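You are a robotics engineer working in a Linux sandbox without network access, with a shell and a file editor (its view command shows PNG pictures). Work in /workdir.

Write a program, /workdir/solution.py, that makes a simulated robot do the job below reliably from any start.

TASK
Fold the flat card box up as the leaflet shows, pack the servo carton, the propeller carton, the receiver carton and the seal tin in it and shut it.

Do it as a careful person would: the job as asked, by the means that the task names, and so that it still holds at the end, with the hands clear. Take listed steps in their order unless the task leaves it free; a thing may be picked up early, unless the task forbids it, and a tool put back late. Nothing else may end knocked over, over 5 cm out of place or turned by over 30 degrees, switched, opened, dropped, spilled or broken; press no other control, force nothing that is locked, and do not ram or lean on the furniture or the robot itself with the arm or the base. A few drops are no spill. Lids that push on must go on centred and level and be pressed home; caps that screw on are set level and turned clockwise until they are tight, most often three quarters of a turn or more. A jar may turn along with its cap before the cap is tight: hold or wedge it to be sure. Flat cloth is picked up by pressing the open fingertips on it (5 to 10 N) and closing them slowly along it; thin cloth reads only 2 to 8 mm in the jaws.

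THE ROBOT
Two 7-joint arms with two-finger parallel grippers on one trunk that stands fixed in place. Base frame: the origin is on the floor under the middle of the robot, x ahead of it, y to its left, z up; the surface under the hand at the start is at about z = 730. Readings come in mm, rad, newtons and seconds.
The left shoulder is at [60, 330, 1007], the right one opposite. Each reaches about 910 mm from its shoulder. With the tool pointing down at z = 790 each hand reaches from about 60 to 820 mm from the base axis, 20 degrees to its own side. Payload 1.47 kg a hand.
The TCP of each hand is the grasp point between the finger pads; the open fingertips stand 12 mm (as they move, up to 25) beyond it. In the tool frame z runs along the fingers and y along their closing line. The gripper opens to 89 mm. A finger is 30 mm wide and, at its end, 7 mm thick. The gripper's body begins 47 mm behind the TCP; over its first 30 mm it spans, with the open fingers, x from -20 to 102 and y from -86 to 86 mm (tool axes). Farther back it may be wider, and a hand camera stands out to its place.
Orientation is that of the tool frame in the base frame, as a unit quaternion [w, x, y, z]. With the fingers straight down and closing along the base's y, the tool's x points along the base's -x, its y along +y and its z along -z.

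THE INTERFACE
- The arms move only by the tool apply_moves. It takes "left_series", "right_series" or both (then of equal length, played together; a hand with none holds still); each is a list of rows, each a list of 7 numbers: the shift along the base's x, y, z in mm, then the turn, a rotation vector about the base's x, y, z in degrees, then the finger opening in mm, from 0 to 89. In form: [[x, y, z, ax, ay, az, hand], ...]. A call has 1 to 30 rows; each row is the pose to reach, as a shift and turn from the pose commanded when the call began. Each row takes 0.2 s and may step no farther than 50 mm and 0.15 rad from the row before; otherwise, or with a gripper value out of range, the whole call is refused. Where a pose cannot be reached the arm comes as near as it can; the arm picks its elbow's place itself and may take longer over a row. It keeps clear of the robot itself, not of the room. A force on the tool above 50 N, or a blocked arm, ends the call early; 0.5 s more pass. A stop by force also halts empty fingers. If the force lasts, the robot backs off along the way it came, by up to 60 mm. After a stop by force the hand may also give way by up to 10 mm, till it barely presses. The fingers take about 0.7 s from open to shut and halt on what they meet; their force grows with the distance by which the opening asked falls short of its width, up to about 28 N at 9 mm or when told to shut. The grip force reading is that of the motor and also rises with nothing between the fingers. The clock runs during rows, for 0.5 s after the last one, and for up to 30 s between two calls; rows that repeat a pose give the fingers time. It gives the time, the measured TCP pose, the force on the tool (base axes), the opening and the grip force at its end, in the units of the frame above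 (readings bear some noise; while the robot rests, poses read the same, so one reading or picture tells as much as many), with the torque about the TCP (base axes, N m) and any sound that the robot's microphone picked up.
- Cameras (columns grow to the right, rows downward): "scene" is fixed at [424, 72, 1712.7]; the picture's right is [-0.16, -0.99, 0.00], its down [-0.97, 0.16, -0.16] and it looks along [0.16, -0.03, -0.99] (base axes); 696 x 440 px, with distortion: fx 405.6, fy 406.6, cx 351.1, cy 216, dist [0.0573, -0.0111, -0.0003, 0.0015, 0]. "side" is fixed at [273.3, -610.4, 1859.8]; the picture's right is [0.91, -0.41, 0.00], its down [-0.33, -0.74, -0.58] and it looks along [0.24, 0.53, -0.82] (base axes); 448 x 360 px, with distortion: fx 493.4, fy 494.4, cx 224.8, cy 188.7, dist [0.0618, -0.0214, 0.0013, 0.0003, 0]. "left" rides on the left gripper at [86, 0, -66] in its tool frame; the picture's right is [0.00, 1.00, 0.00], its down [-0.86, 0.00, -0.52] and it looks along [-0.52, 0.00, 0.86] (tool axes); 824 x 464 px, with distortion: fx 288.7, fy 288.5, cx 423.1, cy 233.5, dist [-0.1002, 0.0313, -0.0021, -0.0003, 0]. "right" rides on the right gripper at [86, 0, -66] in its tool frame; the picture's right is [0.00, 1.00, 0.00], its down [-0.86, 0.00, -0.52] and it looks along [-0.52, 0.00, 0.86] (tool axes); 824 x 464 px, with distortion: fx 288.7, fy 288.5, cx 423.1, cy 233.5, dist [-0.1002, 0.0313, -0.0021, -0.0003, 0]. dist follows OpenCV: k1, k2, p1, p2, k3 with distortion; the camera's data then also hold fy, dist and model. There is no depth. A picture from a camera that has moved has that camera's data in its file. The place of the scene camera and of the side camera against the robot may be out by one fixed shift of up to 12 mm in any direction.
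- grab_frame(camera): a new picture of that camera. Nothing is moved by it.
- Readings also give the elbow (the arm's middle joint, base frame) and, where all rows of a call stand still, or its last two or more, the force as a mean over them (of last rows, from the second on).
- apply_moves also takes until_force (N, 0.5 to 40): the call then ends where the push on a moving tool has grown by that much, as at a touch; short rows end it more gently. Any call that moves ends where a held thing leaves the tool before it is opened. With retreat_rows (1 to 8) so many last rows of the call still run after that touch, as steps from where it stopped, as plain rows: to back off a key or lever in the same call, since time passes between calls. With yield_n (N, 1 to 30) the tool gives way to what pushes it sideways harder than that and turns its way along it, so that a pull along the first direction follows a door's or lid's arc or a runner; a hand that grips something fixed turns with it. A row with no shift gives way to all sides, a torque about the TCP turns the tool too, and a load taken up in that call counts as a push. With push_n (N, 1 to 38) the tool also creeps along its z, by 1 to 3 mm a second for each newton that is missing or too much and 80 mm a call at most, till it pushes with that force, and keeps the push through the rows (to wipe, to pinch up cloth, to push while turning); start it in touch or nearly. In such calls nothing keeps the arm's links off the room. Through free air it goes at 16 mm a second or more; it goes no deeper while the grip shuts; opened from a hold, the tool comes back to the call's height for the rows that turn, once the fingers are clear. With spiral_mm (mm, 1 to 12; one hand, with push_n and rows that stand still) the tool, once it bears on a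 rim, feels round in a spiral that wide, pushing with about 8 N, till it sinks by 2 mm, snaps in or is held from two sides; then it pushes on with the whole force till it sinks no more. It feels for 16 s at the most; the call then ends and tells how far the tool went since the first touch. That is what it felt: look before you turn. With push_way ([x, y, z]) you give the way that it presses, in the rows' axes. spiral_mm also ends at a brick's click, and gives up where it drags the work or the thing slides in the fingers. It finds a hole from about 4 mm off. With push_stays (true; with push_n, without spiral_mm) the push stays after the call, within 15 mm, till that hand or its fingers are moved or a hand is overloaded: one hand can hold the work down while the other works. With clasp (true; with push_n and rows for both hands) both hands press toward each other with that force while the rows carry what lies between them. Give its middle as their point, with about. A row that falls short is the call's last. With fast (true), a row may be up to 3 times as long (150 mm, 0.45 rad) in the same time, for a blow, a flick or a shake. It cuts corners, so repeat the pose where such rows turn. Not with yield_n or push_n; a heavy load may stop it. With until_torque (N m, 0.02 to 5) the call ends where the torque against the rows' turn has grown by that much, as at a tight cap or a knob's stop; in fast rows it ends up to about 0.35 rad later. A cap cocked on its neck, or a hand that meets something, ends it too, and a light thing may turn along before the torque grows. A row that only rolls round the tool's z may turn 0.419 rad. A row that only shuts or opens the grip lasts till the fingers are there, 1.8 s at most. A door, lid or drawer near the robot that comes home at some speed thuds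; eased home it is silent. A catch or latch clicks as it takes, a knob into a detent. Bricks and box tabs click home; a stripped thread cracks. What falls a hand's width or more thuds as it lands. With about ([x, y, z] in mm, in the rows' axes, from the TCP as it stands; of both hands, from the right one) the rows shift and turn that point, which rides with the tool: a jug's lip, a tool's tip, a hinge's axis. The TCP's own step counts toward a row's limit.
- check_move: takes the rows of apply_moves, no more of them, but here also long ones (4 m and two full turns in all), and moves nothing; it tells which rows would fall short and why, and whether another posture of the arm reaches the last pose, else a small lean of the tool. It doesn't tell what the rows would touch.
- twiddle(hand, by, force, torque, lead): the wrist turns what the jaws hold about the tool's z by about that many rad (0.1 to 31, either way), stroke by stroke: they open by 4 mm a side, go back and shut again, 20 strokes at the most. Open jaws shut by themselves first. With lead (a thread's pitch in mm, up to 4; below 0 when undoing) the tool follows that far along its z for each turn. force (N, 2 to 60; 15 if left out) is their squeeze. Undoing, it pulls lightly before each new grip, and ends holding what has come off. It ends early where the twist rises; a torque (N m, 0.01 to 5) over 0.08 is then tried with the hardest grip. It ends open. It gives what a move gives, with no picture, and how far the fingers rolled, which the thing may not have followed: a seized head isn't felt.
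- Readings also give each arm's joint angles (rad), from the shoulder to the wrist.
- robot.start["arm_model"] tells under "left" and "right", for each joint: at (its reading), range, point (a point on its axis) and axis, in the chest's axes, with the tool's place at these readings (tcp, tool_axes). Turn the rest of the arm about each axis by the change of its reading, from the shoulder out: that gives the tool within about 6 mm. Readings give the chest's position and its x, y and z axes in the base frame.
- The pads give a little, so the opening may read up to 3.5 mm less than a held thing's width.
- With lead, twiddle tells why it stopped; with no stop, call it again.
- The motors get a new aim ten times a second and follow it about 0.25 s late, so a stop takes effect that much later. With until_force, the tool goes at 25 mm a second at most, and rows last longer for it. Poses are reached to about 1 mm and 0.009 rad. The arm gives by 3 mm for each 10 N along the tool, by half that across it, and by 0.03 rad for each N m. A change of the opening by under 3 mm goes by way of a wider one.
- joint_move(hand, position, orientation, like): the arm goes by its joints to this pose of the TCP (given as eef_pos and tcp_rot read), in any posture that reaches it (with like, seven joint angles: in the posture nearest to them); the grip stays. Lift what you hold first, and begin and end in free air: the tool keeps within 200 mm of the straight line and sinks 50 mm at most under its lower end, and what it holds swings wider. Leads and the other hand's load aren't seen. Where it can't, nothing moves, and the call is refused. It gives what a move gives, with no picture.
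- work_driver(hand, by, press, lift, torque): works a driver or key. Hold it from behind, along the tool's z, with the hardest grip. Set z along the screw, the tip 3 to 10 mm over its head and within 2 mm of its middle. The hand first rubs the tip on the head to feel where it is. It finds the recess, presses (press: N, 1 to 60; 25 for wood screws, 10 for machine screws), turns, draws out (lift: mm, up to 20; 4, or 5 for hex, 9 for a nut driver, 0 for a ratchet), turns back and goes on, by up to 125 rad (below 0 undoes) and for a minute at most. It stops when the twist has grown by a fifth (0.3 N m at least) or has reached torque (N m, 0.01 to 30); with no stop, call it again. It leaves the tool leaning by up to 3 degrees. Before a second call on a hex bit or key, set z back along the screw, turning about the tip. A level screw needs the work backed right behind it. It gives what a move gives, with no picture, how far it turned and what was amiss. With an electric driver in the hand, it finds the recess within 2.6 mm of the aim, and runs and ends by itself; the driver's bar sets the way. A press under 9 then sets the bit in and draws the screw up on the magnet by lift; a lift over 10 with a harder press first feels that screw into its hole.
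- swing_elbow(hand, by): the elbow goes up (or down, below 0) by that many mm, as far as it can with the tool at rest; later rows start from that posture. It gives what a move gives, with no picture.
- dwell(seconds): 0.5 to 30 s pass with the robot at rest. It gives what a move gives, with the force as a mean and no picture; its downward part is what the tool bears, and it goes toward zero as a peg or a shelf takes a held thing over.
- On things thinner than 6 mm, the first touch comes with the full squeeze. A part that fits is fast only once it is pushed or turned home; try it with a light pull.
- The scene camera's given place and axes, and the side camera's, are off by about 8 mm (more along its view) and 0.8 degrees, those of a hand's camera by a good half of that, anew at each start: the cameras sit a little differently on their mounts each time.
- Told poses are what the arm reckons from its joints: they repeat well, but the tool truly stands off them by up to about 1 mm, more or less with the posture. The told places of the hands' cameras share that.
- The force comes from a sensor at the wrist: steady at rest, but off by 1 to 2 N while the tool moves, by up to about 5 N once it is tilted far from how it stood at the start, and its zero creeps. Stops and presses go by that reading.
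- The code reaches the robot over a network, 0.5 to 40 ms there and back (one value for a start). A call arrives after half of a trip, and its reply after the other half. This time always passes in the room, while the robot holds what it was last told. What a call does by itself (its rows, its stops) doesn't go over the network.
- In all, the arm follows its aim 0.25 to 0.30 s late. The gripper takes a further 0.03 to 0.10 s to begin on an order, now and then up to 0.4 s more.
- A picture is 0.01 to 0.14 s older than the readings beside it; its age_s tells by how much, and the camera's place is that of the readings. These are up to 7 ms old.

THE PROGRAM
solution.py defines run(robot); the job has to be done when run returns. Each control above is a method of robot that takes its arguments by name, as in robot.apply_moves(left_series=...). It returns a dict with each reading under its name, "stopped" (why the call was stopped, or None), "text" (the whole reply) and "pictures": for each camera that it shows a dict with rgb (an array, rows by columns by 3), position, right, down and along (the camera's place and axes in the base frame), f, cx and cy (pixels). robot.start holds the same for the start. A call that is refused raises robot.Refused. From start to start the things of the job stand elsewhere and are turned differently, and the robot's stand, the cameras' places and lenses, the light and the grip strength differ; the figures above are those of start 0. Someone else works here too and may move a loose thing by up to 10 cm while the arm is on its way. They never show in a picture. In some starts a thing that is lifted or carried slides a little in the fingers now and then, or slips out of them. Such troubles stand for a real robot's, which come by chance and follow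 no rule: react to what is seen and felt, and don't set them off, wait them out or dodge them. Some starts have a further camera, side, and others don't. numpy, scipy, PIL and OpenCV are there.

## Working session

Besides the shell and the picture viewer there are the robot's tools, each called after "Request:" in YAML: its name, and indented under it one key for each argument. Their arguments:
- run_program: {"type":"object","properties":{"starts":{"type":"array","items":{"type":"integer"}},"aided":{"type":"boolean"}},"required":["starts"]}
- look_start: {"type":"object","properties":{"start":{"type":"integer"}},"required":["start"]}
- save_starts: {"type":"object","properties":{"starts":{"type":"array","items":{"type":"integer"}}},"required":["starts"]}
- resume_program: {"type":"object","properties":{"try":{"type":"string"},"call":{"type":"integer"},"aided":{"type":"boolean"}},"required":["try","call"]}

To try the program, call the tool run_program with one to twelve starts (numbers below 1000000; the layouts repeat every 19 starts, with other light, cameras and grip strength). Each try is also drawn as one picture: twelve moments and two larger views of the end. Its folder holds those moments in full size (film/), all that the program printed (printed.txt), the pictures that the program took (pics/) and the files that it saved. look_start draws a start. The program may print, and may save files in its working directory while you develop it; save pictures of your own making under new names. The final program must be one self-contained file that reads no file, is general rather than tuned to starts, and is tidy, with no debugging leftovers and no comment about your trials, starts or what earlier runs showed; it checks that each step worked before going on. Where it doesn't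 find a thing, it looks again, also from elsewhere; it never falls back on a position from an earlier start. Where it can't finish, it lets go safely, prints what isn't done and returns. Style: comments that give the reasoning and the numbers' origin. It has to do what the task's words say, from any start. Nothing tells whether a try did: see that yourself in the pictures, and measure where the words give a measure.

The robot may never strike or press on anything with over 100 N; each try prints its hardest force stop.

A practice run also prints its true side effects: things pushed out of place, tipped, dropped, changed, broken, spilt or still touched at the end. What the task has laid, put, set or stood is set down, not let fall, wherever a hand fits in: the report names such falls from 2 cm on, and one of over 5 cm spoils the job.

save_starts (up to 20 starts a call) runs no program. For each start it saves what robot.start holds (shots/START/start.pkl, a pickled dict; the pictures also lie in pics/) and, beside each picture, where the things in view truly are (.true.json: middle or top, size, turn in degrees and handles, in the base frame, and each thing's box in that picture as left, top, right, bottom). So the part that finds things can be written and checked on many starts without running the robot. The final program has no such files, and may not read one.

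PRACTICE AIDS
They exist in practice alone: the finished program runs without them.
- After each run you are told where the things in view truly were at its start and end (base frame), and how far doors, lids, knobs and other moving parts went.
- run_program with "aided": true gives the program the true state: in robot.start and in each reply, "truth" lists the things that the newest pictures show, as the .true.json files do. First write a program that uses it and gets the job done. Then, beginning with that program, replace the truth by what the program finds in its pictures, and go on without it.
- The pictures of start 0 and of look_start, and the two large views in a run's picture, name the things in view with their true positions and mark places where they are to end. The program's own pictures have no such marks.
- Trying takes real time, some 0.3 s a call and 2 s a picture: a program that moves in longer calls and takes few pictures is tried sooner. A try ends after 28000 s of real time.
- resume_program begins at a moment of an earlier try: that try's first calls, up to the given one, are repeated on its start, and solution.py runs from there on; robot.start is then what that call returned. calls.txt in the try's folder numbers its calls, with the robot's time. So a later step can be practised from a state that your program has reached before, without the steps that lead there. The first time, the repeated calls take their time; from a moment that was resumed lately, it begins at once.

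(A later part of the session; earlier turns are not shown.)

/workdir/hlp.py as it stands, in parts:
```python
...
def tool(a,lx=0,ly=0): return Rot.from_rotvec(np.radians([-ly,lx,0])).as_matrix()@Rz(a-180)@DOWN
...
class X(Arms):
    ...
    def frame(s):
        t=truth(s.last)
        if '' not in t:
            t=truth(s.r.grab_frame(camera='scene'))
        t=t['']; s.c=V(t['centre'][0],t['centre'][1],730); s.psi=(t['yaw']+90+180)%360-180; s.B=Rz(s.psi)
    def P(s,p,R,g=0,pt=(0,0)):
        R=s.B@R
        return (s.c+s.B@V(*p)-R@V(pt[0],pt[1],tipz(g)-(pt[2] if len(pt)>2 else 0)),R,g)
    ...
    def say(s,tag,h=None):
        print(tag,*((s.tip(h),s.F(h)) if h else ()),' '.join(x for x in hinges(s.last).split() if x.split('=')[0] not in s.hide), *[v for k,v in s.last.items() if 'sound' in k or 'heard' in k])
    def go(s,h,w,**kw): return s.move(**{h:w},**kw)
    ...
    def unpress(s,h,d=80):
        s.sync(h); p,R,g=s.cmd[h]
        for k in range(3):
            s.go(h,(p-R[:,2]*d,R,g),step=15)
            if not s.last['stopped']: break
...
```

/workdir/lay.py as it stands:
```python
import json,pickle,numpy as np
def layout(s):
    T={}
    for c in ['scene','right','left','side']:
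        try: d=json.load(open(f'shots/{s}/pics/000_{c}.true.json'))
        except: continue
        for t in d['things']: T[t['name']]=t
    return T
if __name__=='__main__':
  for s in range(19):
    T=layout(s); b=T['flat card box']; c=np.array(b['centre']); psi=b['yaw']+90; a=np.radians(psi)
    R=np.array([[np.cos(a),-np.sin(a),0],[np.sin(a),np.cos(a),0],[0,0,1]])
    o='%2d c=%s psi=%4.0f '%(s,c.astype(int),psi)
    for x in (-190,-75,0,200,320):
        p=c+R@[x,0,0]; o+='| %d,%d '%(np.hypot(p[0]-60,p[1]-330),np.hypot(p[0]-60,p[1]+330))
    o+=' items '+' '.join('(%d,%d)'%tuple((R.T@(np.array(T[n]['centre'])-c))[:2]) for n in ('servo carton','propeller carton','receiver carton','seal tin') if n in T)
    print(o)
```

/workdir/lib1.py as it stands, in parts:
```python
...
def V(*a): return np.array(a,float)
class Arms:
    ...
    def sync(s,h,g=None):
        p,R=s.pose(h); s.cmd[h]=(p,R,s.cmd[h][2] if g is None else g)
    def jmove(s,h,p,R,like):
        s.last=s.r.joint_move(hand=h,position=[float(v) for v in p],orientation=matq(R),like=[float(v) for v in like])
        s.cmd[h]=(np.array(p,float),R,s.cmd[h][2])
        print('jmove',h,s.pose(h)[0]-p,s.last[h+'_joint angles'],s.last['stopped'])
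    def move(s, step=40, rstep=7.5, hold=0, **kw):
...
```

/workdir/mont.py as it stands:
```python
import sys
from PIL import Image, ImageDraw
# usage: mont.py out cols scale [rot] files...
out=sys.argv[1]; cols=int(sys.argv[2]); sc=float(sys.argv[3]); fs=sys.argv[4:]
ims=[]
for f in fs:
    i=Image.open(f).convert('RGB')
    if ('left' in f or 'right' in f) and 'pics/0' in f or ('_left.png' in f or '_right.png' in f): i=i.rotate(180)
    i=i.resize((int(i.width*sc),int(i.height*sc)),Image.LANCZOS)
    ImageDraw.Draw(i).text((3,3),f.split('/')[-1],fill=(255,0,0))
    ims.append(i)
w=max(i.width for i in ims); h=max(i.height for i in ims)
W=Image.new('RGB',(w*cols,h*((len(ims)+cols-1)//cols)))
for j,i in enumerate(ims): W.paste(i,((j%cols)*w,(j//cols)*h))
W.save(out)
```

```bash
cd /workdir; head -22 $(ls -d runs/* | tail -1)/printed.txt | cut -c1-170
```

```text
table [-202.9   14.4    0.4] [0.  0.2 0. ] [515, 117, 731] 5.0 t0 RS=75 LS=75 RFE=82 LFE=82
edge [-193.3   15.     0.3] [-4.8 -0.6  1.7] [516, 117, 731] 5.0 t0 RS=75 LS=75 LFE=82 RFE=82
in [-192.4   15.1    0.2] [-5.7 -0.2  1.5] [516, 117, 731] 5.0 t0 RS=75 LS=75 LFE=82 RFE=82
arc [-188.3   15.1   25.1] [-5.1 -0.2  0. ] [518, 117, 731] 5.0 t0 IW=5 WT=6 RS=75 LS=75 FW=8 LFE=82 RFE=82
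roll [-187.7   15.5   19. ] [-4.2  0.5  0.4] [518, 116, 731] 5.0 t0 IW=6 WT=6 RS=75 LS=75 FW=8 LFE=82 RFE=82
yaw [-186.9   13.6   17.8] [-9.5 -1.8  1.4] [520, 116, 731] 5.0 t0 IW=6 WT=7 RS=75 LS=75 FW=6 LFE=82 RFE=82
arc 12 [-184.7   12.3   26.7] [-2.1  1.3 -0.6] [520, 116, 731] 5.0 t0 IW=6 WT=7 RS=75 LS=75 FW=11 LFE=82 RFE=82
arc 18 [-177.4   11.9   41.9] [-4.5  0.3  0.3] [520, 116, 731] 5.0 t0 IW=10 WT=11 RS=75 LS=75 FW=17 LFE=82 RFE=82
arc 24 [-166.5   11.9   56.7] [-6.2 -0.8  2.5] [520, 116, 731] 5.0 t0 IW=14 WT=15 RS=75 LS=75 FW=24 LFE=82 RFE=82
arc 30 [-151.3   11.9   66.4] [-3.6 -0.2  1.6] [520, 116, 731] 5.0 t0 IW=14 WT=33 RS=75 LS=75 FW=25 LFE=82 RFE=82
arc 36 [-134.6   11.9   73.5] [-2.7  0.1  1.5] [521, 116, 731] 5.0 t0 IW=14 WT=45 FW=30 RS=75 LS=75 LFE=82 RFE=82
arc 42 [-118.7   11.9   76.5] [-3.   0.4  1.6] [521, 116, 731] 5.0 t0 IW=13 WT=58 FW=35 RS=75 LS=75 LFE=82 RFE=82
arc 48 [-102.6   11.6   76.5] [-2.3  0.5  2. ] [521, 116, 731] 5.0 t0 IW=12 WT=69 FW=42 LFE=82 RS=75 LS=75 RFE=82
rel [-215.3   13.6   76.1] [ 0.2 -0.3 -0.1] [521, 116, 731] 5.0 t0 RS=75 LS=75 IW=1 WT=33 RFE=82 LFE=82 FW=18
pre [-213.    -0.4   27.6] [0.2 0.4 0.2] [521, 116, 731] 5.0 t0 IW=1 RS=75 LS=75 WT=33 RFE=82 LFE=82 FW=18
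(25, 16) [-179.     0.    33.3] [-0.1  0.2  0.2] [521, 116, 731] 5.0 t0 IW=1 WT=34 RS=75 LS=75 FW=18 RFE=82 LFE=82
(45, 25) [-154.7    0.3   61.4] [-0.5  0.5  0. ] [521, 116, 731] 5.0 t0 IW=4 WT=44 RS=75 LS=75 FW=28 LFE=82 RFE=82
(70, 38) [-110.     0.3   77.2] [-1.5  0.4  0.2] [521, 116, 731] 5.0 t0 IW=6 WT=56 FW=49 RS=75 LS=75 LFE=82 RFE=82
(90, 50) [-72.5   0.5  70.9] [-1.3  0.4  1. ] [521, 116, 731] 5.0 t0 IW=8 WT=64 FW=69 LFE=83 RFE=83 RS=75 LS=75
(90, 70) [-62.4   0.8  61.8] [-0.1 -0.1  4.2] [521, 116, 731] 5.0 t0 IW=11 WT=69 FW=76 LFE=94 RFE=94 RS=77 LS=77
(90, 90) [-55.7   0.9  51.7] [ 1.  -0.4  6.6] [521, 116, 731] 5.0 t0 IW=12 WT=75 FW=82 LFE=104 RFE=104 RS=82 LS=82
STOP stopped in row 2 (right hand): the held thing left the tool; the commanded pose is now the measured one
```

```bash
cd /workdir; cat > exp.py <<'E'
def run(robot):
    A=X(robot); A.sync('left',70); A.sync('right',21.7); A.frame(); A.hide=('LBE','RBE'); w='right'
    A.say('start',w)
    robot.grab_frame(camera='left');robot.grab_frame(camera='right')
    p,R,g=A.cmd[w]
    R=A.B@tool(-90)
    def at(z,g): return A.P((-78+g/2,0,z),tool(-90),g)
    A.go(w,at(24,26),hold=3); A.say('a',w)
    for g in (22,19,16,13,10):
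        A.go(w,at(24,g),hold=3); A.say((g,A.last[w+'_gripper_width'],A.last[w+'_finger_force']),w)
    A.go(w,(A.cmd[w][0],R,0),hold=4); A.say((A.last[w+'_gripper_width'],A.last[w+'_finger_force']),w)
    robot.grab_frame(camera='left');robot.grab_frame(camera='right')
    print([k for k in A.last])
    for k in range(4):
        A.go(w,(A.cmd[w][0]+V(0,0,1.5),),hold=3); A.say((A.last[w+'_gripper_width'],A.last[w+'_finger_force']),w)
    robot.grab_frame(camera='left');robot.grab_frame(camera='right')
E
cat lib1.py hlp.py f_sides.py f_front.py exp.py > solution.py
```

```text
(no output)
```

Request:
resume_program:
  try: "019_start0"
  call: 97
  aided: true

```text
start 0: the program ran to its end; ended at 286 s after 17 calls; force stops 0; side effects: spares box is still touched; spares box front is still touched; spares box inner is still touched; picture: runs/020_start0/film.png
truly, at the start (base frame, mm): flat card box middle [508.0, 117.0, 731.0], turned -85.0 degrees; servo carton middle [469.0, -164.0, 740.0], turned -42.0 degrees; flat card box inside top [510.0, 117.0, 733.0], turned -85.0 degrees; propeller carton middle [607.0, -109.0, 739.0], turned -103.0 degrees; receiver carton middle [793.0, -35.0, 739.0], turned 106.0 degrees; seal tin middle [678.0, -80.0, 739.0], turned 170.0 degrees; flat card box left side middle [498.0, 225.0, 731.0], turned to 0.0 degrees (shut 90.0, open 0.0); flat card box left front ear middle [396.0, 216.0, 731.0], turned to -0.0 degrees (shut 90.0, open 0.0); flat card box left back ear middle [598.0, 234.0, 731.0], turned to 0.0 degrees (shut 90.0, open 0.0); flat card box front wall middle [408.0, 108.0, 731.0], turned to -0.0 degrees (shut 90.0, open 0.0); blue test plug middle [537.0, 367.0, 736.0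], turned 90.0 degrees; flat card box back wall middle [608.0, 126.0, 731.0], turned to -0.0 degrees (shut 90.0, open 0.0); flat card box wall top middle [380.0, 106.0, 731.0], turned to -0.0 degrees (shut 90.0, open 0.0); blue test lead middle [442.0, 391.0, 733.0]; flat card box inner wall middle [353.0, 103.0, 731.0], turned to 0.0 degrees (shut 90.0, open 0.0); blue test plug middle [537.0, 413.0, 736.0], turned 90.0 degrees
truly, at the end (base frame, mm): flat card box middle [519.0, 115.0, 732.0], turned -85.0 degrees; servo carton middle [469.0, -164.0, 740.0], turned -42.0 degrees; flat card box inside top [521.0, 115.0, 733.0], turned -85.0 degrees; propeller carton middle [607.0, -109.0, 739.0], turned -103.0 degrees; receiver carton middle [793.0, -35.0, 739.0], turned 106.0 degrees; seal tin middle [678.0, -80.0, 739.0], turned 170.0 degrees; flat card box wall top middle [447.0, 108.0, 782.0], turned to 70.7 degrees (shut 90.0, open 0.0); flat card box inner wall middle [450.0, 108.0, 759.0], turned to 109.4 degrees (shut 90.0, open 0.0); flat card box front wall middle [443.0, 108.0, 757.0], turned to 89.9 degrees (shut 90.0, open 0.0); flat card box right front ear middle [451.0, 53.0, 757.0], turned to 89.6 degrees (shut 90.0, open 0.0); flat card box left front ear middle [441.0, 163.0, 757.0], turned to 89.6 degrees (shut 90.0, open 0.0); flat card box right back ear middle [598.0, 64.0, 756.0], turned to 88.9 degrees (shut 90.0, open 0.0); flat card box back wall middle [620.0, 124.0, 732.0], turned to 0.7 degrees (shut 90.0, open 0.0); flat card box left back ear middle [589.0, 179.0, 756.0], turned to 85.9 degrees (shut 90.0, open 0.0); flat card box right side middle [527.0, 30.0, 756.0], turned to 88.4 degrees (shut 90.0, open 0.0); flat card box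 left side middle [512.0, 199.0, 756.0], turned to 88.4 degrees (shut 90.0, open 0.0)
truly, parts that move: flat card box left side turns from 90 (shut) to 0 (open) degrees: 0 at the start, 0 to 91.7 on the way, 88.4 at the end; flat card box left front ear turns from 90 (shut) to 0 (open) degrees: -0 at the start, -0 to 106.4 on the way, 89.6 at the end; flat card box left back ear turns from 90 (shut) to 0 (open) degrees: 0 at the start, 0 to 86 on the way, 85.9 at the end; flat card box front wall turns from 90 (shut) to 0 (open) degrees: -0 at the start, -0 to 91.1 on the way, 89.9 at the end; flat card box back wall turns from 90 (shut) to 0 (open) degrees: -0 at the start, -0 to 0.7 on the way, 0.7 at the end; flat card box wall top turns from 90 (shut) to 0 (open) degrees: -0 at the start, -0 to 97.5 on the way, 70.7 at the end; flat card box inner wall turns from 90 (shut) to 0 (open) degrees: 0 at the start, 0 to 109.4 on the way, 109.4 at the end; flat card box right back ear turns from 90 (shut) to 0 (open) degrees: 89 at the start, 88.9 to 89 on the way, 88.9 at the end
start [-68.2   2.3  21.4] [3.8 2.2 3.2] [521, 116, 731] 5.0 t0 WT=98 IW=52 FW=88 LFE=90 RFE=90 RS=90 LS=90
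a [-66.5  -0.8  21.5] [2.5 0.8 1.8] [521, 116, 731] 5.0 t0 WT=97 IW=52 FW=88 RFE=90 LFE=90 RS=90 LS=90
(22, 20.9, 3.3) [-68.7  -1.   20.5] [3.3 1.7 0.7] [521, 116, 731] 5.0 t0 WT=97 IW=61 FW=89 RFE=90 LFE=90 RS=90 LS=90
(19, 20.9, 3.2) [-68.9  -1.1  20.5] [4.2 1.5 0.2] [521, 116, 731] 5.0 t0 WT=97 IW=61 FW=89 RFE=90 LFE=90 RS=90 LS=90
(16, 20.4, 10.8) [-69.6  -1.4  20.7] [7.2 2.9 0. ] [520, 115, 731] 5.0 t0 WT=96 IW=63 FW=89 RFE=90 LFE=90 RS=90 LS=90
(13, 20.0, 15.7) [-69.8  -1.5  20.9] [7.2 1.3 0. ] [520, 115, 731] 5.0 t0 WT=95 IW=65 FW=89 RFE=90 LFE=90 RS=90 LS=90
(10, 18.8, 27.0) [-70.6  -1.6  20.8] [8.1 2.2 0.1] [520, 115, 731] 5.0 t0 WT=90 IW=72 FW=89 RFE=90 LFE=90 RS=90 LS=90
(17.6, 23.0) [-71.4  -1.3  21.5] [6.5 0.7 0.3] [520, 115, 731] 5.0 t0 WT=84 IW=81 FW=89 RFE=90 LFE=90 RS=90 LS=90
['stopped', 'text', 't', 'left_eef_pos', 'left_tcp_rot', 'left_contact_force', 'left_mean force', 'left_still pressing with', 'left_moment', 'left_gripper_width', 'left_finger_force', 'left_joint angles', 'left_elbow', 'right_eef_pos', 'right_tcp_rot', 'right_contact_force', 'right_mean force', 'right_moment', 'right_gripper_width', 'right_finger_force', 'right_joint angles', 'right_elbow', "right joints allow a turn about the tool's z of", 'chest position', 'chest axes', 'truth', 'pictures']
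(16.0, 19.4) [-72.3  -1.6  21.8] [ 5.3  1.1 -1.8] [520, 115, 731] 5.0 t0 WT=79 IW=88 FW=89 RFE=90 LFE=90 RS=89 LS=89
(9.2, 18.1) [-75.1  -2.3  22.5] [ 3.7  0.5 -3.1] [519, 115, 731] 5.0 t0 WT=71 IW=109 FW=90 RFE=90 LFE=90 RS=88 LS=88
(9.2, 17.9) [-75.1  -2.3  22.6] [ 3.9  1.  -5.7] [519, 115, 732] 5.0 t0 WT=71 IW=109 FW=90 RFE=90 LFE=90 RS=88 LS=88
(9.2, 17.2) [-75.2  -2.2  23.3] [ 4.5  1.5 -6.6] [519, 115, 732] 5.0 t0 WT=71 IW=109 FW=90 RFE=90 LFE=90 BW=1 RS=88 LS=88
```

```bash
cd /workdir; ls runs/020_start0/pics/*.png; python3 mont.py pics/m.png 2 1 $(ls runs/020_start0/pics/*_left.png runs/020_start0/pics/*_right.png | grep -v /000_ | sort | tail -4)
```

```text
runs/020_start0/pics/128_left.png
runs/020_start0/pics/129_right.png
runs/020_start0/pics/138_left.png
runs/020_start0/pics/139_right.png
runs/020_start0/pics/144_left.png
runs/020_start0/pics/145_right.png
```

View /workdir/pics/m.png

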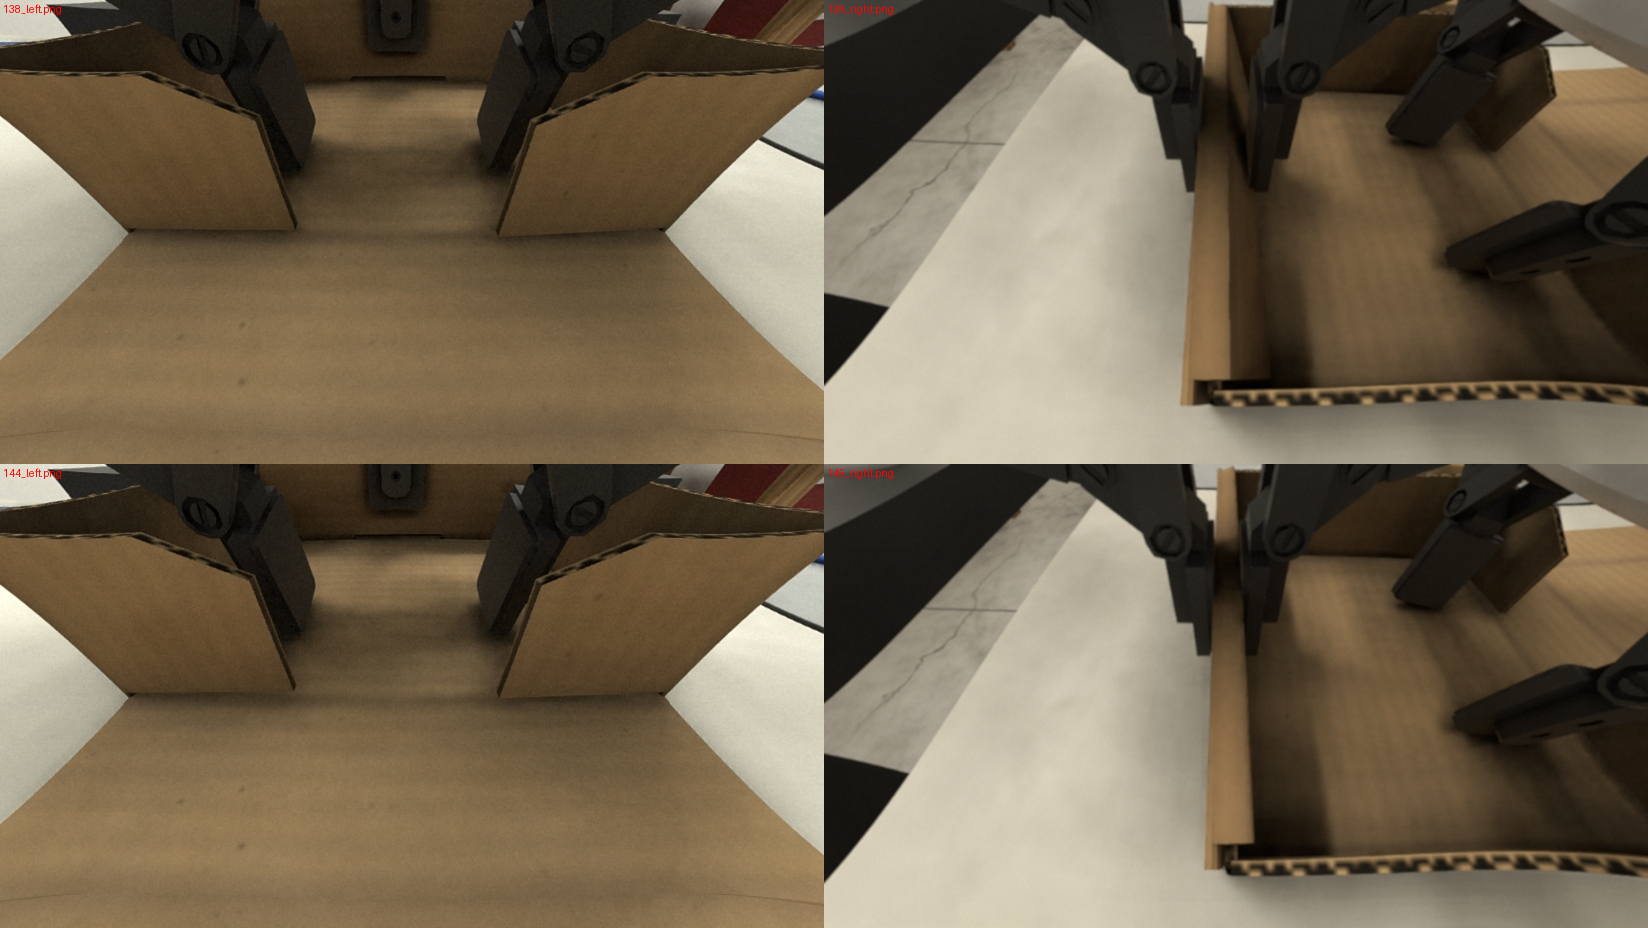

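```bash
cd /workdir; tail -9 runs/020_start0/calls.txt | tr '\n' ';'; cat > exp.py <<'E'
def run(robot):
    A=X(robot); A.sync('left',70); A.sync('right',0); A.frame(); A.hide=('LBE','RBE'); w='right'
    A.say('start',w)
    A.go(w,(A.cmd[w][0]+V(0,0,-1.),),hold=3); A.say((A.last[w+'_gripper_width'],A.last[w+'_finger_force']),w)
    for g in (8,11,14,25):
        A.go(w,(None,None,g),hold=4); A.say((g,A.last[w+'_gripper_width'],A.last[w+'_finger_force']),w)
        print([l for l in A.last['text'].split('\n') if not l.startswith(('left_','right_','t:','chest','truth'))][:5])
    A.go(w,A.P((-85,0,70),tool(-90,-10),25),hold=2); A.say('up',w)
    robot.grab_frame(camera='left')
    A.unpress('left'); A.say('end')
E
cat lib1.py hlp.py f_sides.py f_front.py exp.py > solution.py
```

```text
106 279.6 s apply_moves;107 279.7 s grab_frame;108 279.7 s grab_frame;109 281.1 s apply_moves;110 283.0 s apply_moves;111 284.4 s apply_moves;112 285.8 s apply_moves;113 285.8 s grab_frame;114 285.9 s grab_frame;
```

Request:
resume_program:
  try: "020_start0"
  call: 110
  aided: true

```text
start 0: the program ran to its end; ended at 295 s after 9 calls; force stops 0; side effects: none; picture: runs/021_start0/film.png
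truly, at the start (base frame, mm): flat card box middle [508.0, 117.0, 731.0], turned -85.0 degrees; servo carton middle [469.0, -164.0, 740.0], turned -42.0 degrees; flat card box inside top [510.0, 117.0, 733.0], turned -85.0 degrees; propeller carton middle [607.0, -109.0, 739.0], turned -103.0 degrees; receiver carton middle [793.0, -35.0, 739.0], turned 106.0 degrees; seal tin middle [678.0, -80.0, 739.0], turned 170.0 degrees; flat card box left side middle [498.0, 225.0, 731.0], turned to 0.0 degrees (shut 90.0, open 0.0); flat card box left front ear middle [396.0, 216.0, 731.0], turned to -0.0 degrees (shut 90.0, open 0.0); flat card box left back ear middle [598.0, 234.0, 731.0], turned to 0.0 degrees (shut 90.0, open 0.0); flat card box front wall middle [408.0, 108.0, 731.0], turned to -0.0 degrees (shut 90.0, open 0.0); blue test plug middle [537.0, 367.0, 736.0], turned 90.0 degrees; flat card box back wall middle [608.0, 126.0, 731.0], turned to -0.0 degrees (shut 90.0, open 0.0); flat card box wall top middle [380.0, 106.0, 731.0], turned to -0.0 degrees (shut 90.0, open 0.0); blue test lead middle [442.0, 391.0, 733.0]; flat card box inner wall middle [353.0, 103.0, 731.0], turned to 0.0 degrees (shut 90.0, open 0.0); blue test plug middle [537.0, 413.0, 736.0], turned 90.0 degrees
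truly, at the end (base frame, mm): flat card box middle [517.0, 116.0, 731.0], turned -85.0 degrees; servo carton middle [469.0, -164.0, 740.0], turned -42.0 degrees; flat card box inside top [519.0, 116.0, 733.0], turned -85.0 degrees; propeller carton middle [607.0, -109.0, 739.0], turned -103.0 degrees; receiver carton middle [793.0, -35.0, 739.0], turned 106.0 degrees; seal tin middle [678.0, -80.0, 739.0], turned 170.0 degrees; flat card box wall top middle [444.0, 109.0, 780.0], turned to 77.5 degrees (shut 90.0, open 0.0); flat card box inner wall middle [448.0, 110.0, 757.0], turned to 101.5 degrees (shut 90.0, open 0.0); flat card box front wall middle [441.0, 109.0, 756.0], turned to 89.5 degrees (shut 90.0, open 0.0); flat card box right front ear middle [449.0, 54.0, 756.0], turned to 89.6 degrees (shut 90.0, open 0.0); flat card box right back ear middle [596.0, 65.0, 756.0], turned to 88.8 degrees (shut 90.0, open 0.0); flat card box left back ear middle [587.0, 180.0, 756.0], turned to 85.9 degrees (shut 90.0, open 0.0); flat card box back wall middle [618.0, 124.0, 732.0], turned to 0.0 degrees (shut 90.0, open 0.0); flat card box right side middle [525.0, 31.0, 756.0], turned to 88.6 degrees (shut 90.0, open 0.0); flat card box left side middle [510.0, 200.0, 756.0], turned to 88.6 degrees (shut 90.0, open 0.0); flat card box lid middle [713.0, 133.0, 732.0], turned to -0.0 degrees (shut 90.0, open 0.0)
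truly, parts that move: flat card box left side turns from 90 (shut) to 0 (open) degrees: 0 at the start, 0 to 90 on the way, 88.6 at the end; flat card box left front ear turns from 90 (shut) to 0 (open) degrees: -0 at the start, -0 to 89.6 on the way, 89.6 at the end; flat card box left back ear turns from 90 (shut) to 0 (open) degrees: 0 at the start, 0 to 86 on the way, 85.9 at the end; flat card box front wall turns from 90 (shut) to 0 (open) degrees: -0 at the start, -0 to 89.9 on the way, 89.5 at the end; flat card box back wall turns from 90 (shut) to 0 (open) degrees: -0 at the start, -0 to 0.4 on the way, 0 at the end; flat card box wall top turns from 90 (shut) to 0 (open) degrees: -0 at the start, -0 to 97.5 on the way, 77.5 at the end; flat card box inner wall turns from 90 (shut) to 0 (open) degrees: 0 at the start, 0 to 109.3 on the way, 101.5 at the end; flat card box right front ear turns from 90 (shut) to 0 (open) degrees: 89.5 at the start, 89.5 to 89.6 on the way, 89.6 at the end
start [-73.1  -1.2  22.4] [ 3.7  0.5 -3.1] [519, 115, 731] 5.0 t0 WT=71 IW=109 FW=90 RFE=90 LFE=90 RS=88 LS=88
(9.2, 17.4) [-73.1  -1.2  22.4] [ 2.  -1.5 -0.4] [519, 115, 731] 5.0 t0 WT=71 IW=109 FW=90 RFE=90 LFE=90 RS=88 LS=88
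(8, 9.7, 3.3) [-73.2  -0.4  22.2] [ 2.3 -0.7 -0.3] [519, 115, 731] 5.0 t0 WT=76 IW=105 FW=90 LFE=90 RFE=90 RS=88 LS=88
["right joints allow a turn about the tool's z of: [1.222, -5.934]"]
(11, 11.6, 0.8) [-73.6   0.4  22.3] [ 1.8  0.3 -0.5] [519, 115, 731] 5.0 t0 WT=77 IW=102 FW=90 LFE=90 RFE=90 RS=89 LS=89
["right joints allow a turn about the tool's z of: [1.222, -5.934]"]
(14, 13.6, 0.0) [-74.2   0.   22.2] [ 0.2  0.2 -0.1] [519, 115, 731] 5.0 t0 WT=77 IW=102 FW=90 LFE=90 RFE=90 RS=89 LS=89
["right joints allow a turn about the tool's z of: [1.222, -5.934]"]
(25, 24.8, 0.1) [-74.6  -0.1  22.4] [-0.1  0.1 -0.1] [519, 115, 731] 5.0 t0 WT=77 IW=102 FW=90 LFE=90 RFE=90 RS=89 LS=89
["right joints allow a turn about the tool's z of: [1.222, -5.934]"]
up [-85.8   1.8  71.4] [-0.1 -0.   0.4] [519, 115, 731] 5.0 t0 WT=77 FW=90 IW=102 LFE=90 RS=89 LS=89 RFE=90
STOP stopped in row 4 (left hand): the held thing left the tool; the commanded pose is now the measured one
end [517, 116, 731] 5.0 t0 WT=78 IW=102 FW=90 RFE=90 RS=89 LS=89
```

```bash
cd /workdir; python3 - <<'E'
from lay import *
names={}
for s in range(19):
    T=layout(s)
    for n,t in T.items():
        if 'card box' in n: continue
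        names.setdefault(n,[]).append(s)
print({n:len(v) for n,v in names.items()})
T=layout(0)
for s in (0,11):
  T=layout(s)
  for n,t in T.items():
    if 'card box' not in n and 'test' not in n and 'carton' not in n: print(s,n,{k:v for k,v in t.items() if k not in('box','name')})
E
python3 - <<'E'
from PIL import Image
ims=[Image.open(f'/workdir/shots/{s}/pics/000_side.png').convert('RGB').resize((672,540),Image.LANCZOS) for s in (0,1,10,11,17,15)]
W=Image.new('RGB',(672*3,1080))
for j,i in enumerate(ims): W.paste(i,(j%3*672,j//3*540))
W.save('/workdir/pics/m.png')
E
```

```text
{'servo carton': 19, 'propeller carton': 19, 'receiver carton': 19, 'seal tin': 19, 'blue test plug': 14, 'blue test lead': 6, 'club t-shirt': 4, 'yellow test plug': 1}
0 seal tin {'centre': [678.0, -80.0, 739.0], 'size': [45.0, 45.0, 19.0], 'yaw': 170.0, 'tilt': 0, 'foot_top_z': [730.0, 749.0]}
11 seal tin {'centre': [624.0, 4.0, 739.0], 'size': [45.0, 45.0, 19.0], 'yaw': -127.0, 'tilt': 0, 'foot_top_z': [730.0, 749.0]}
11 club t-shirt {'centre': [516.0, -334.0, 732.0], 'corners': [[271.0, -189.0, 732.0], [300.0, -521.0, 732.0], [653.0, -576.0, 733.0], [609.0, -73.0, 733.0]], 'top_z': 738.0, 'own_corners': [[271.0, -189.0, 732.0], [300.0, -521.0, 732.0], [653.0, -576.0, 733.0], [609.0, -73.0, 733.0]], 'lies_open': 1.0, 'neck': [718.0, -317.0, 732.0]}
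```

View /workdir/pics/m.png

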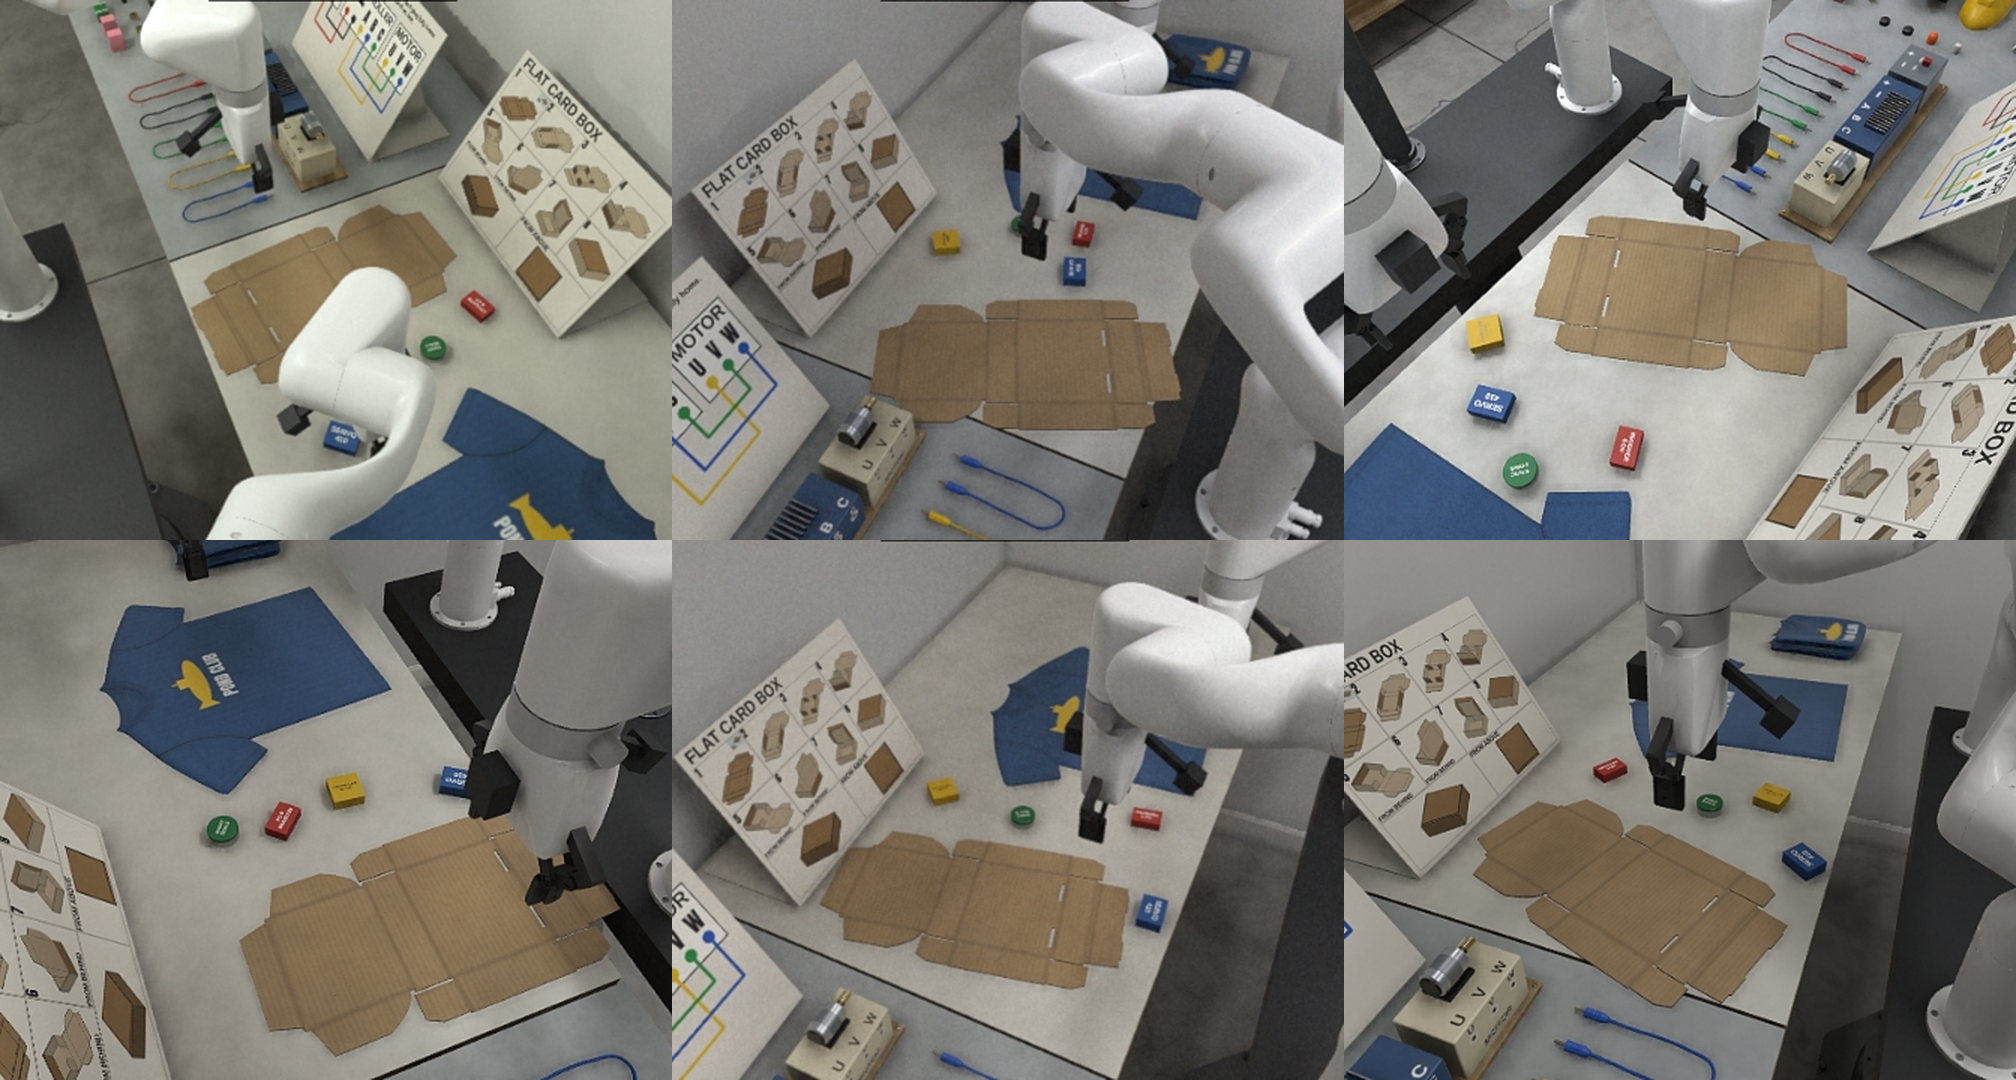

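```bash
cd /workdir; cat > exp.py <<'E'
def run(robot):
    A=X(robot); A.sync('left',89); A.sync('right',89)
    A.move(right=([400,-300,1000],),left=([450,300,1000],))
    for p,a,lx,ly in [((450,330,1000),0,0,0),((600,330,1000),0,0,0),((560,100,1020),0,0,0)]:
        A.jmove('left',p,tool(a,lx,ly),[0,0.1,0,1.9,0,1.1,0]); robot.grab_frame(camera='left')
    A.jmove('left',(450,330,900),tool(0,-45),[0,0.1,0,1.9,0,1.1,0]); robot.grab_frame(camera='left')
    A.jmove('left',(620,230,880),tool(90,0,-45),[0,0.1,0,1.9,0,1.1,1.5]); robot.grab_frame(camera='left')
    A.jmove('left',(700,150,900),tool(90,0,-45),[0,0.1,0,1.9,0,1.1,1.5]); robot.grab_frame(camera='left')
E
cat lib1.py hlp.py exp.py > solution.py
```

```text
(no output)
```

Request:
run_program:
  starts: [0]
  aided: true

```text
start 0: the program crashed; ended at 14 s after 12 calls; force stops 0; side effects: none; picture: runs/022_start0/film.png
truly, at the start (base frame, mm): flat card box middle [508.0, 117.0, 731.0], turned -85.0 degrees; servo carton middle [469.0, -164.0, 740.0], turned -42.0 degrees; flat card box inside top [510.0, 117.0, 733.0], turned -85.0 degrees; propeller carton middle [607.0, -109.0, 739.0], turned -103.0 degrees; receiver carton middle [793.0, -35.0, 739.0], turned 106.0 degrees; seal tin middle [678.0, -80.0, 739.0], turned 170.0 degrees; flat card box left side middle [498.0, 225.0, 731.0], turned to 0.0 degrees (shut 90.0, open 0.0); flat card box left front ear middle [396.0, 216.0, 731.0], turned to -0.0 degrees (shut 90.0, open 0.0); flat card box left back ear middle [598.0, 234.0, 731.0], turned to 0.0 degrees (shut 90.0, open 0.0); flat card box front wall middle [408.0, 108.0, 731.0], turned to -0.0 degrees (shut 90.0, open 0.0); blue test plug middle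 [537.0, 367.0, 736.0], turned 90.0 degrees; flat card box back wall middle [608.0, 126.0, 731.0], turned to -0.0 degrees (shut 90.0, open 0.0); flat card box wall top middle [380.0, 106.0, 731.0], turned to -0.0 degrees (shut 90.0, open 0.0); blue test lead middle [442.0, 391.0, 733.0]; flat card box inner wall middle [353.0, 103.0, 731.0], turned to 0.0 degrees (shut 90.0, open 0.0); blue test plug middle [537.0, 413.0, 736.0], turned 90.0 degrees
truly, at the end (base frame, mm): flat card box middle [508.0, 117.0, 731.0], turned -85.0 degrees; servo carton middle [469.0, -164.0, 740.0], turned -42.0 degrees; flat card box inside top [510.0, 117.0, 733.0], turned -85.0 degrees; propeller carton middle [607.0, -109.0, 739.0], turned -103.0 degrees; receiver carton middle [793.0, -35.0, 739.0], turned 106.0 degrees; seal tin middle [678.0, -80.0, 739.0], turned 170.0 degrees; flat card box left back ear middle [598.0, 234.0, 731.0], turned to 0.0 degrees (shut 90.0, open 0.0); flat card box left lid wing middle [698.0, 233.0, 731.0], turned to 0.0 degrees (shut 90.0, open 0.0); flat card box back wall middle [608.0, 126.0, 731.0], turned to -0.0 degrees (shut 90.0, open 0.0); flat card box left side middle [498.0, 225.0, 731.0], turned to 0.0 degrees (shut 90.0, open 0.0); flat card box lid middle [703.0, 135.0, 731.0], turned to 0.0 degrees (shut 90.0, open 0.0); blue test plug middle [537.0, 367.0, 736.0], turned 90.0 degrees; flat card box lid flap middle [794.0, 143.0, 731.0], turned to 0.0 degrees (shut 90.0, open 0.0); blue test plug middle [537.0, 413.0, 736.0], turned 90.0 degrees; flat card box right back ear middle [618.0, 19.0, 731.0], turned to 0.0 degrees (shut 90.0, open 0.0); flat card box right lid wing middle [715.0, 38.0, 731.0], turned to 0.0 degrees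 (shut 90.0, open 0.0)
truly, parts that move: flat card box left side turns from 90 (shut) to 0 (open) degrees: 0 at the start, 0 to 0 on the way, 0 at the end; flat card box left front ear turns from 90 (shut) to 0 (open) degrees: -0 at the start, -0 to -0 on the way, -0 at the end; flat card box left back ear turns from 90 (shut) to 0 (open) degrees: 0 at the start, 0 to 0 on the way, 0 at the end; flat card box front wall turns from 90 (shut) to 0 (open) degrees: -0 at the start, -0 to -0 on the way, -0 at the end; flat card box back wall turns from 90 (shut) to 0 (open) degrees: -0 at the start, -0 to -0 on the way, -0 at the end; flat card box wall top turns from 90 (shut) to 0 (open) degrees: -0 at the start, -0 to -0 on the way, -0 at the end; flat card box inner wall turns from 90 (shut) to 0 (open) degrees: 0 at the start, 0 to 0 on the way, 0 at the end; flat card box left lid wing turns from 90 (shut) to 0 (open) degrees: 0 at the start, 0 to 0 on the way, 0 at the end
jmove left [ 0.   0.  -0.2] [0.005, -0.286, -0.007, 2.241, 0.0, 1.189, 0.003] None
jmove left [ 0.5 -0.2  0. ] [0.005, 0.222, -0.007, 1.669, 0.003, 1.255, 0.0] None
jmove left [ 0.  -0.7  0.4] [0.415, 0.251, 0.019, 1.573, -0.005, 1.318, 0.438] None
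jmove left [-0.8 -0.2  0.1] [-0.284, -0.354, 0.155, 3.051, -0.384, -0.367, 0.3] None
jmove left [-0.5 -0.6 -0.1] [0.703, 0.7, -0.356, 1.468, -0.497, 1.37, 2.154] None
Traceback (most recent call last):
  File "solution.py", line 159, in run
    A.jmove('left',(700,150,900),tool(90,0,-45),[0,0.1,0,1.9,0,1.1,1.5]); robot.grab_frame(camera='left')
    ~~~~~~~^^^^^^^^^^^^^^^^^^^^^^^^^^^^^^^^^^^^^^^^^^^^^^^^^^^^^^^^^^^^^
  File "solution.py", line 51, in jmove
    s.last=s.r.joint_move(hand=h,position=[float(v) for v in p],orientation=matq(R),like=[float(v) for v in like])
           ~~~~~~~~~~~~~~^^^^^^^^^^^^^^^^^^^^^^^^^^^^^^^^^^^^^^^^^^^^^^^^^^^^^^^^^^^^^^^^^^^^^^^^^^^^^^^^^^^^^^^^^
Refused: it found no way there; nothing moved
```

```bash
cd /workdir; python3 mont.py pics/m.png 2 1 $(ls $(ls -d runs/* | tail -1)/pics/*_left.png | grep -v /000_)
```

```text
(no output)
```

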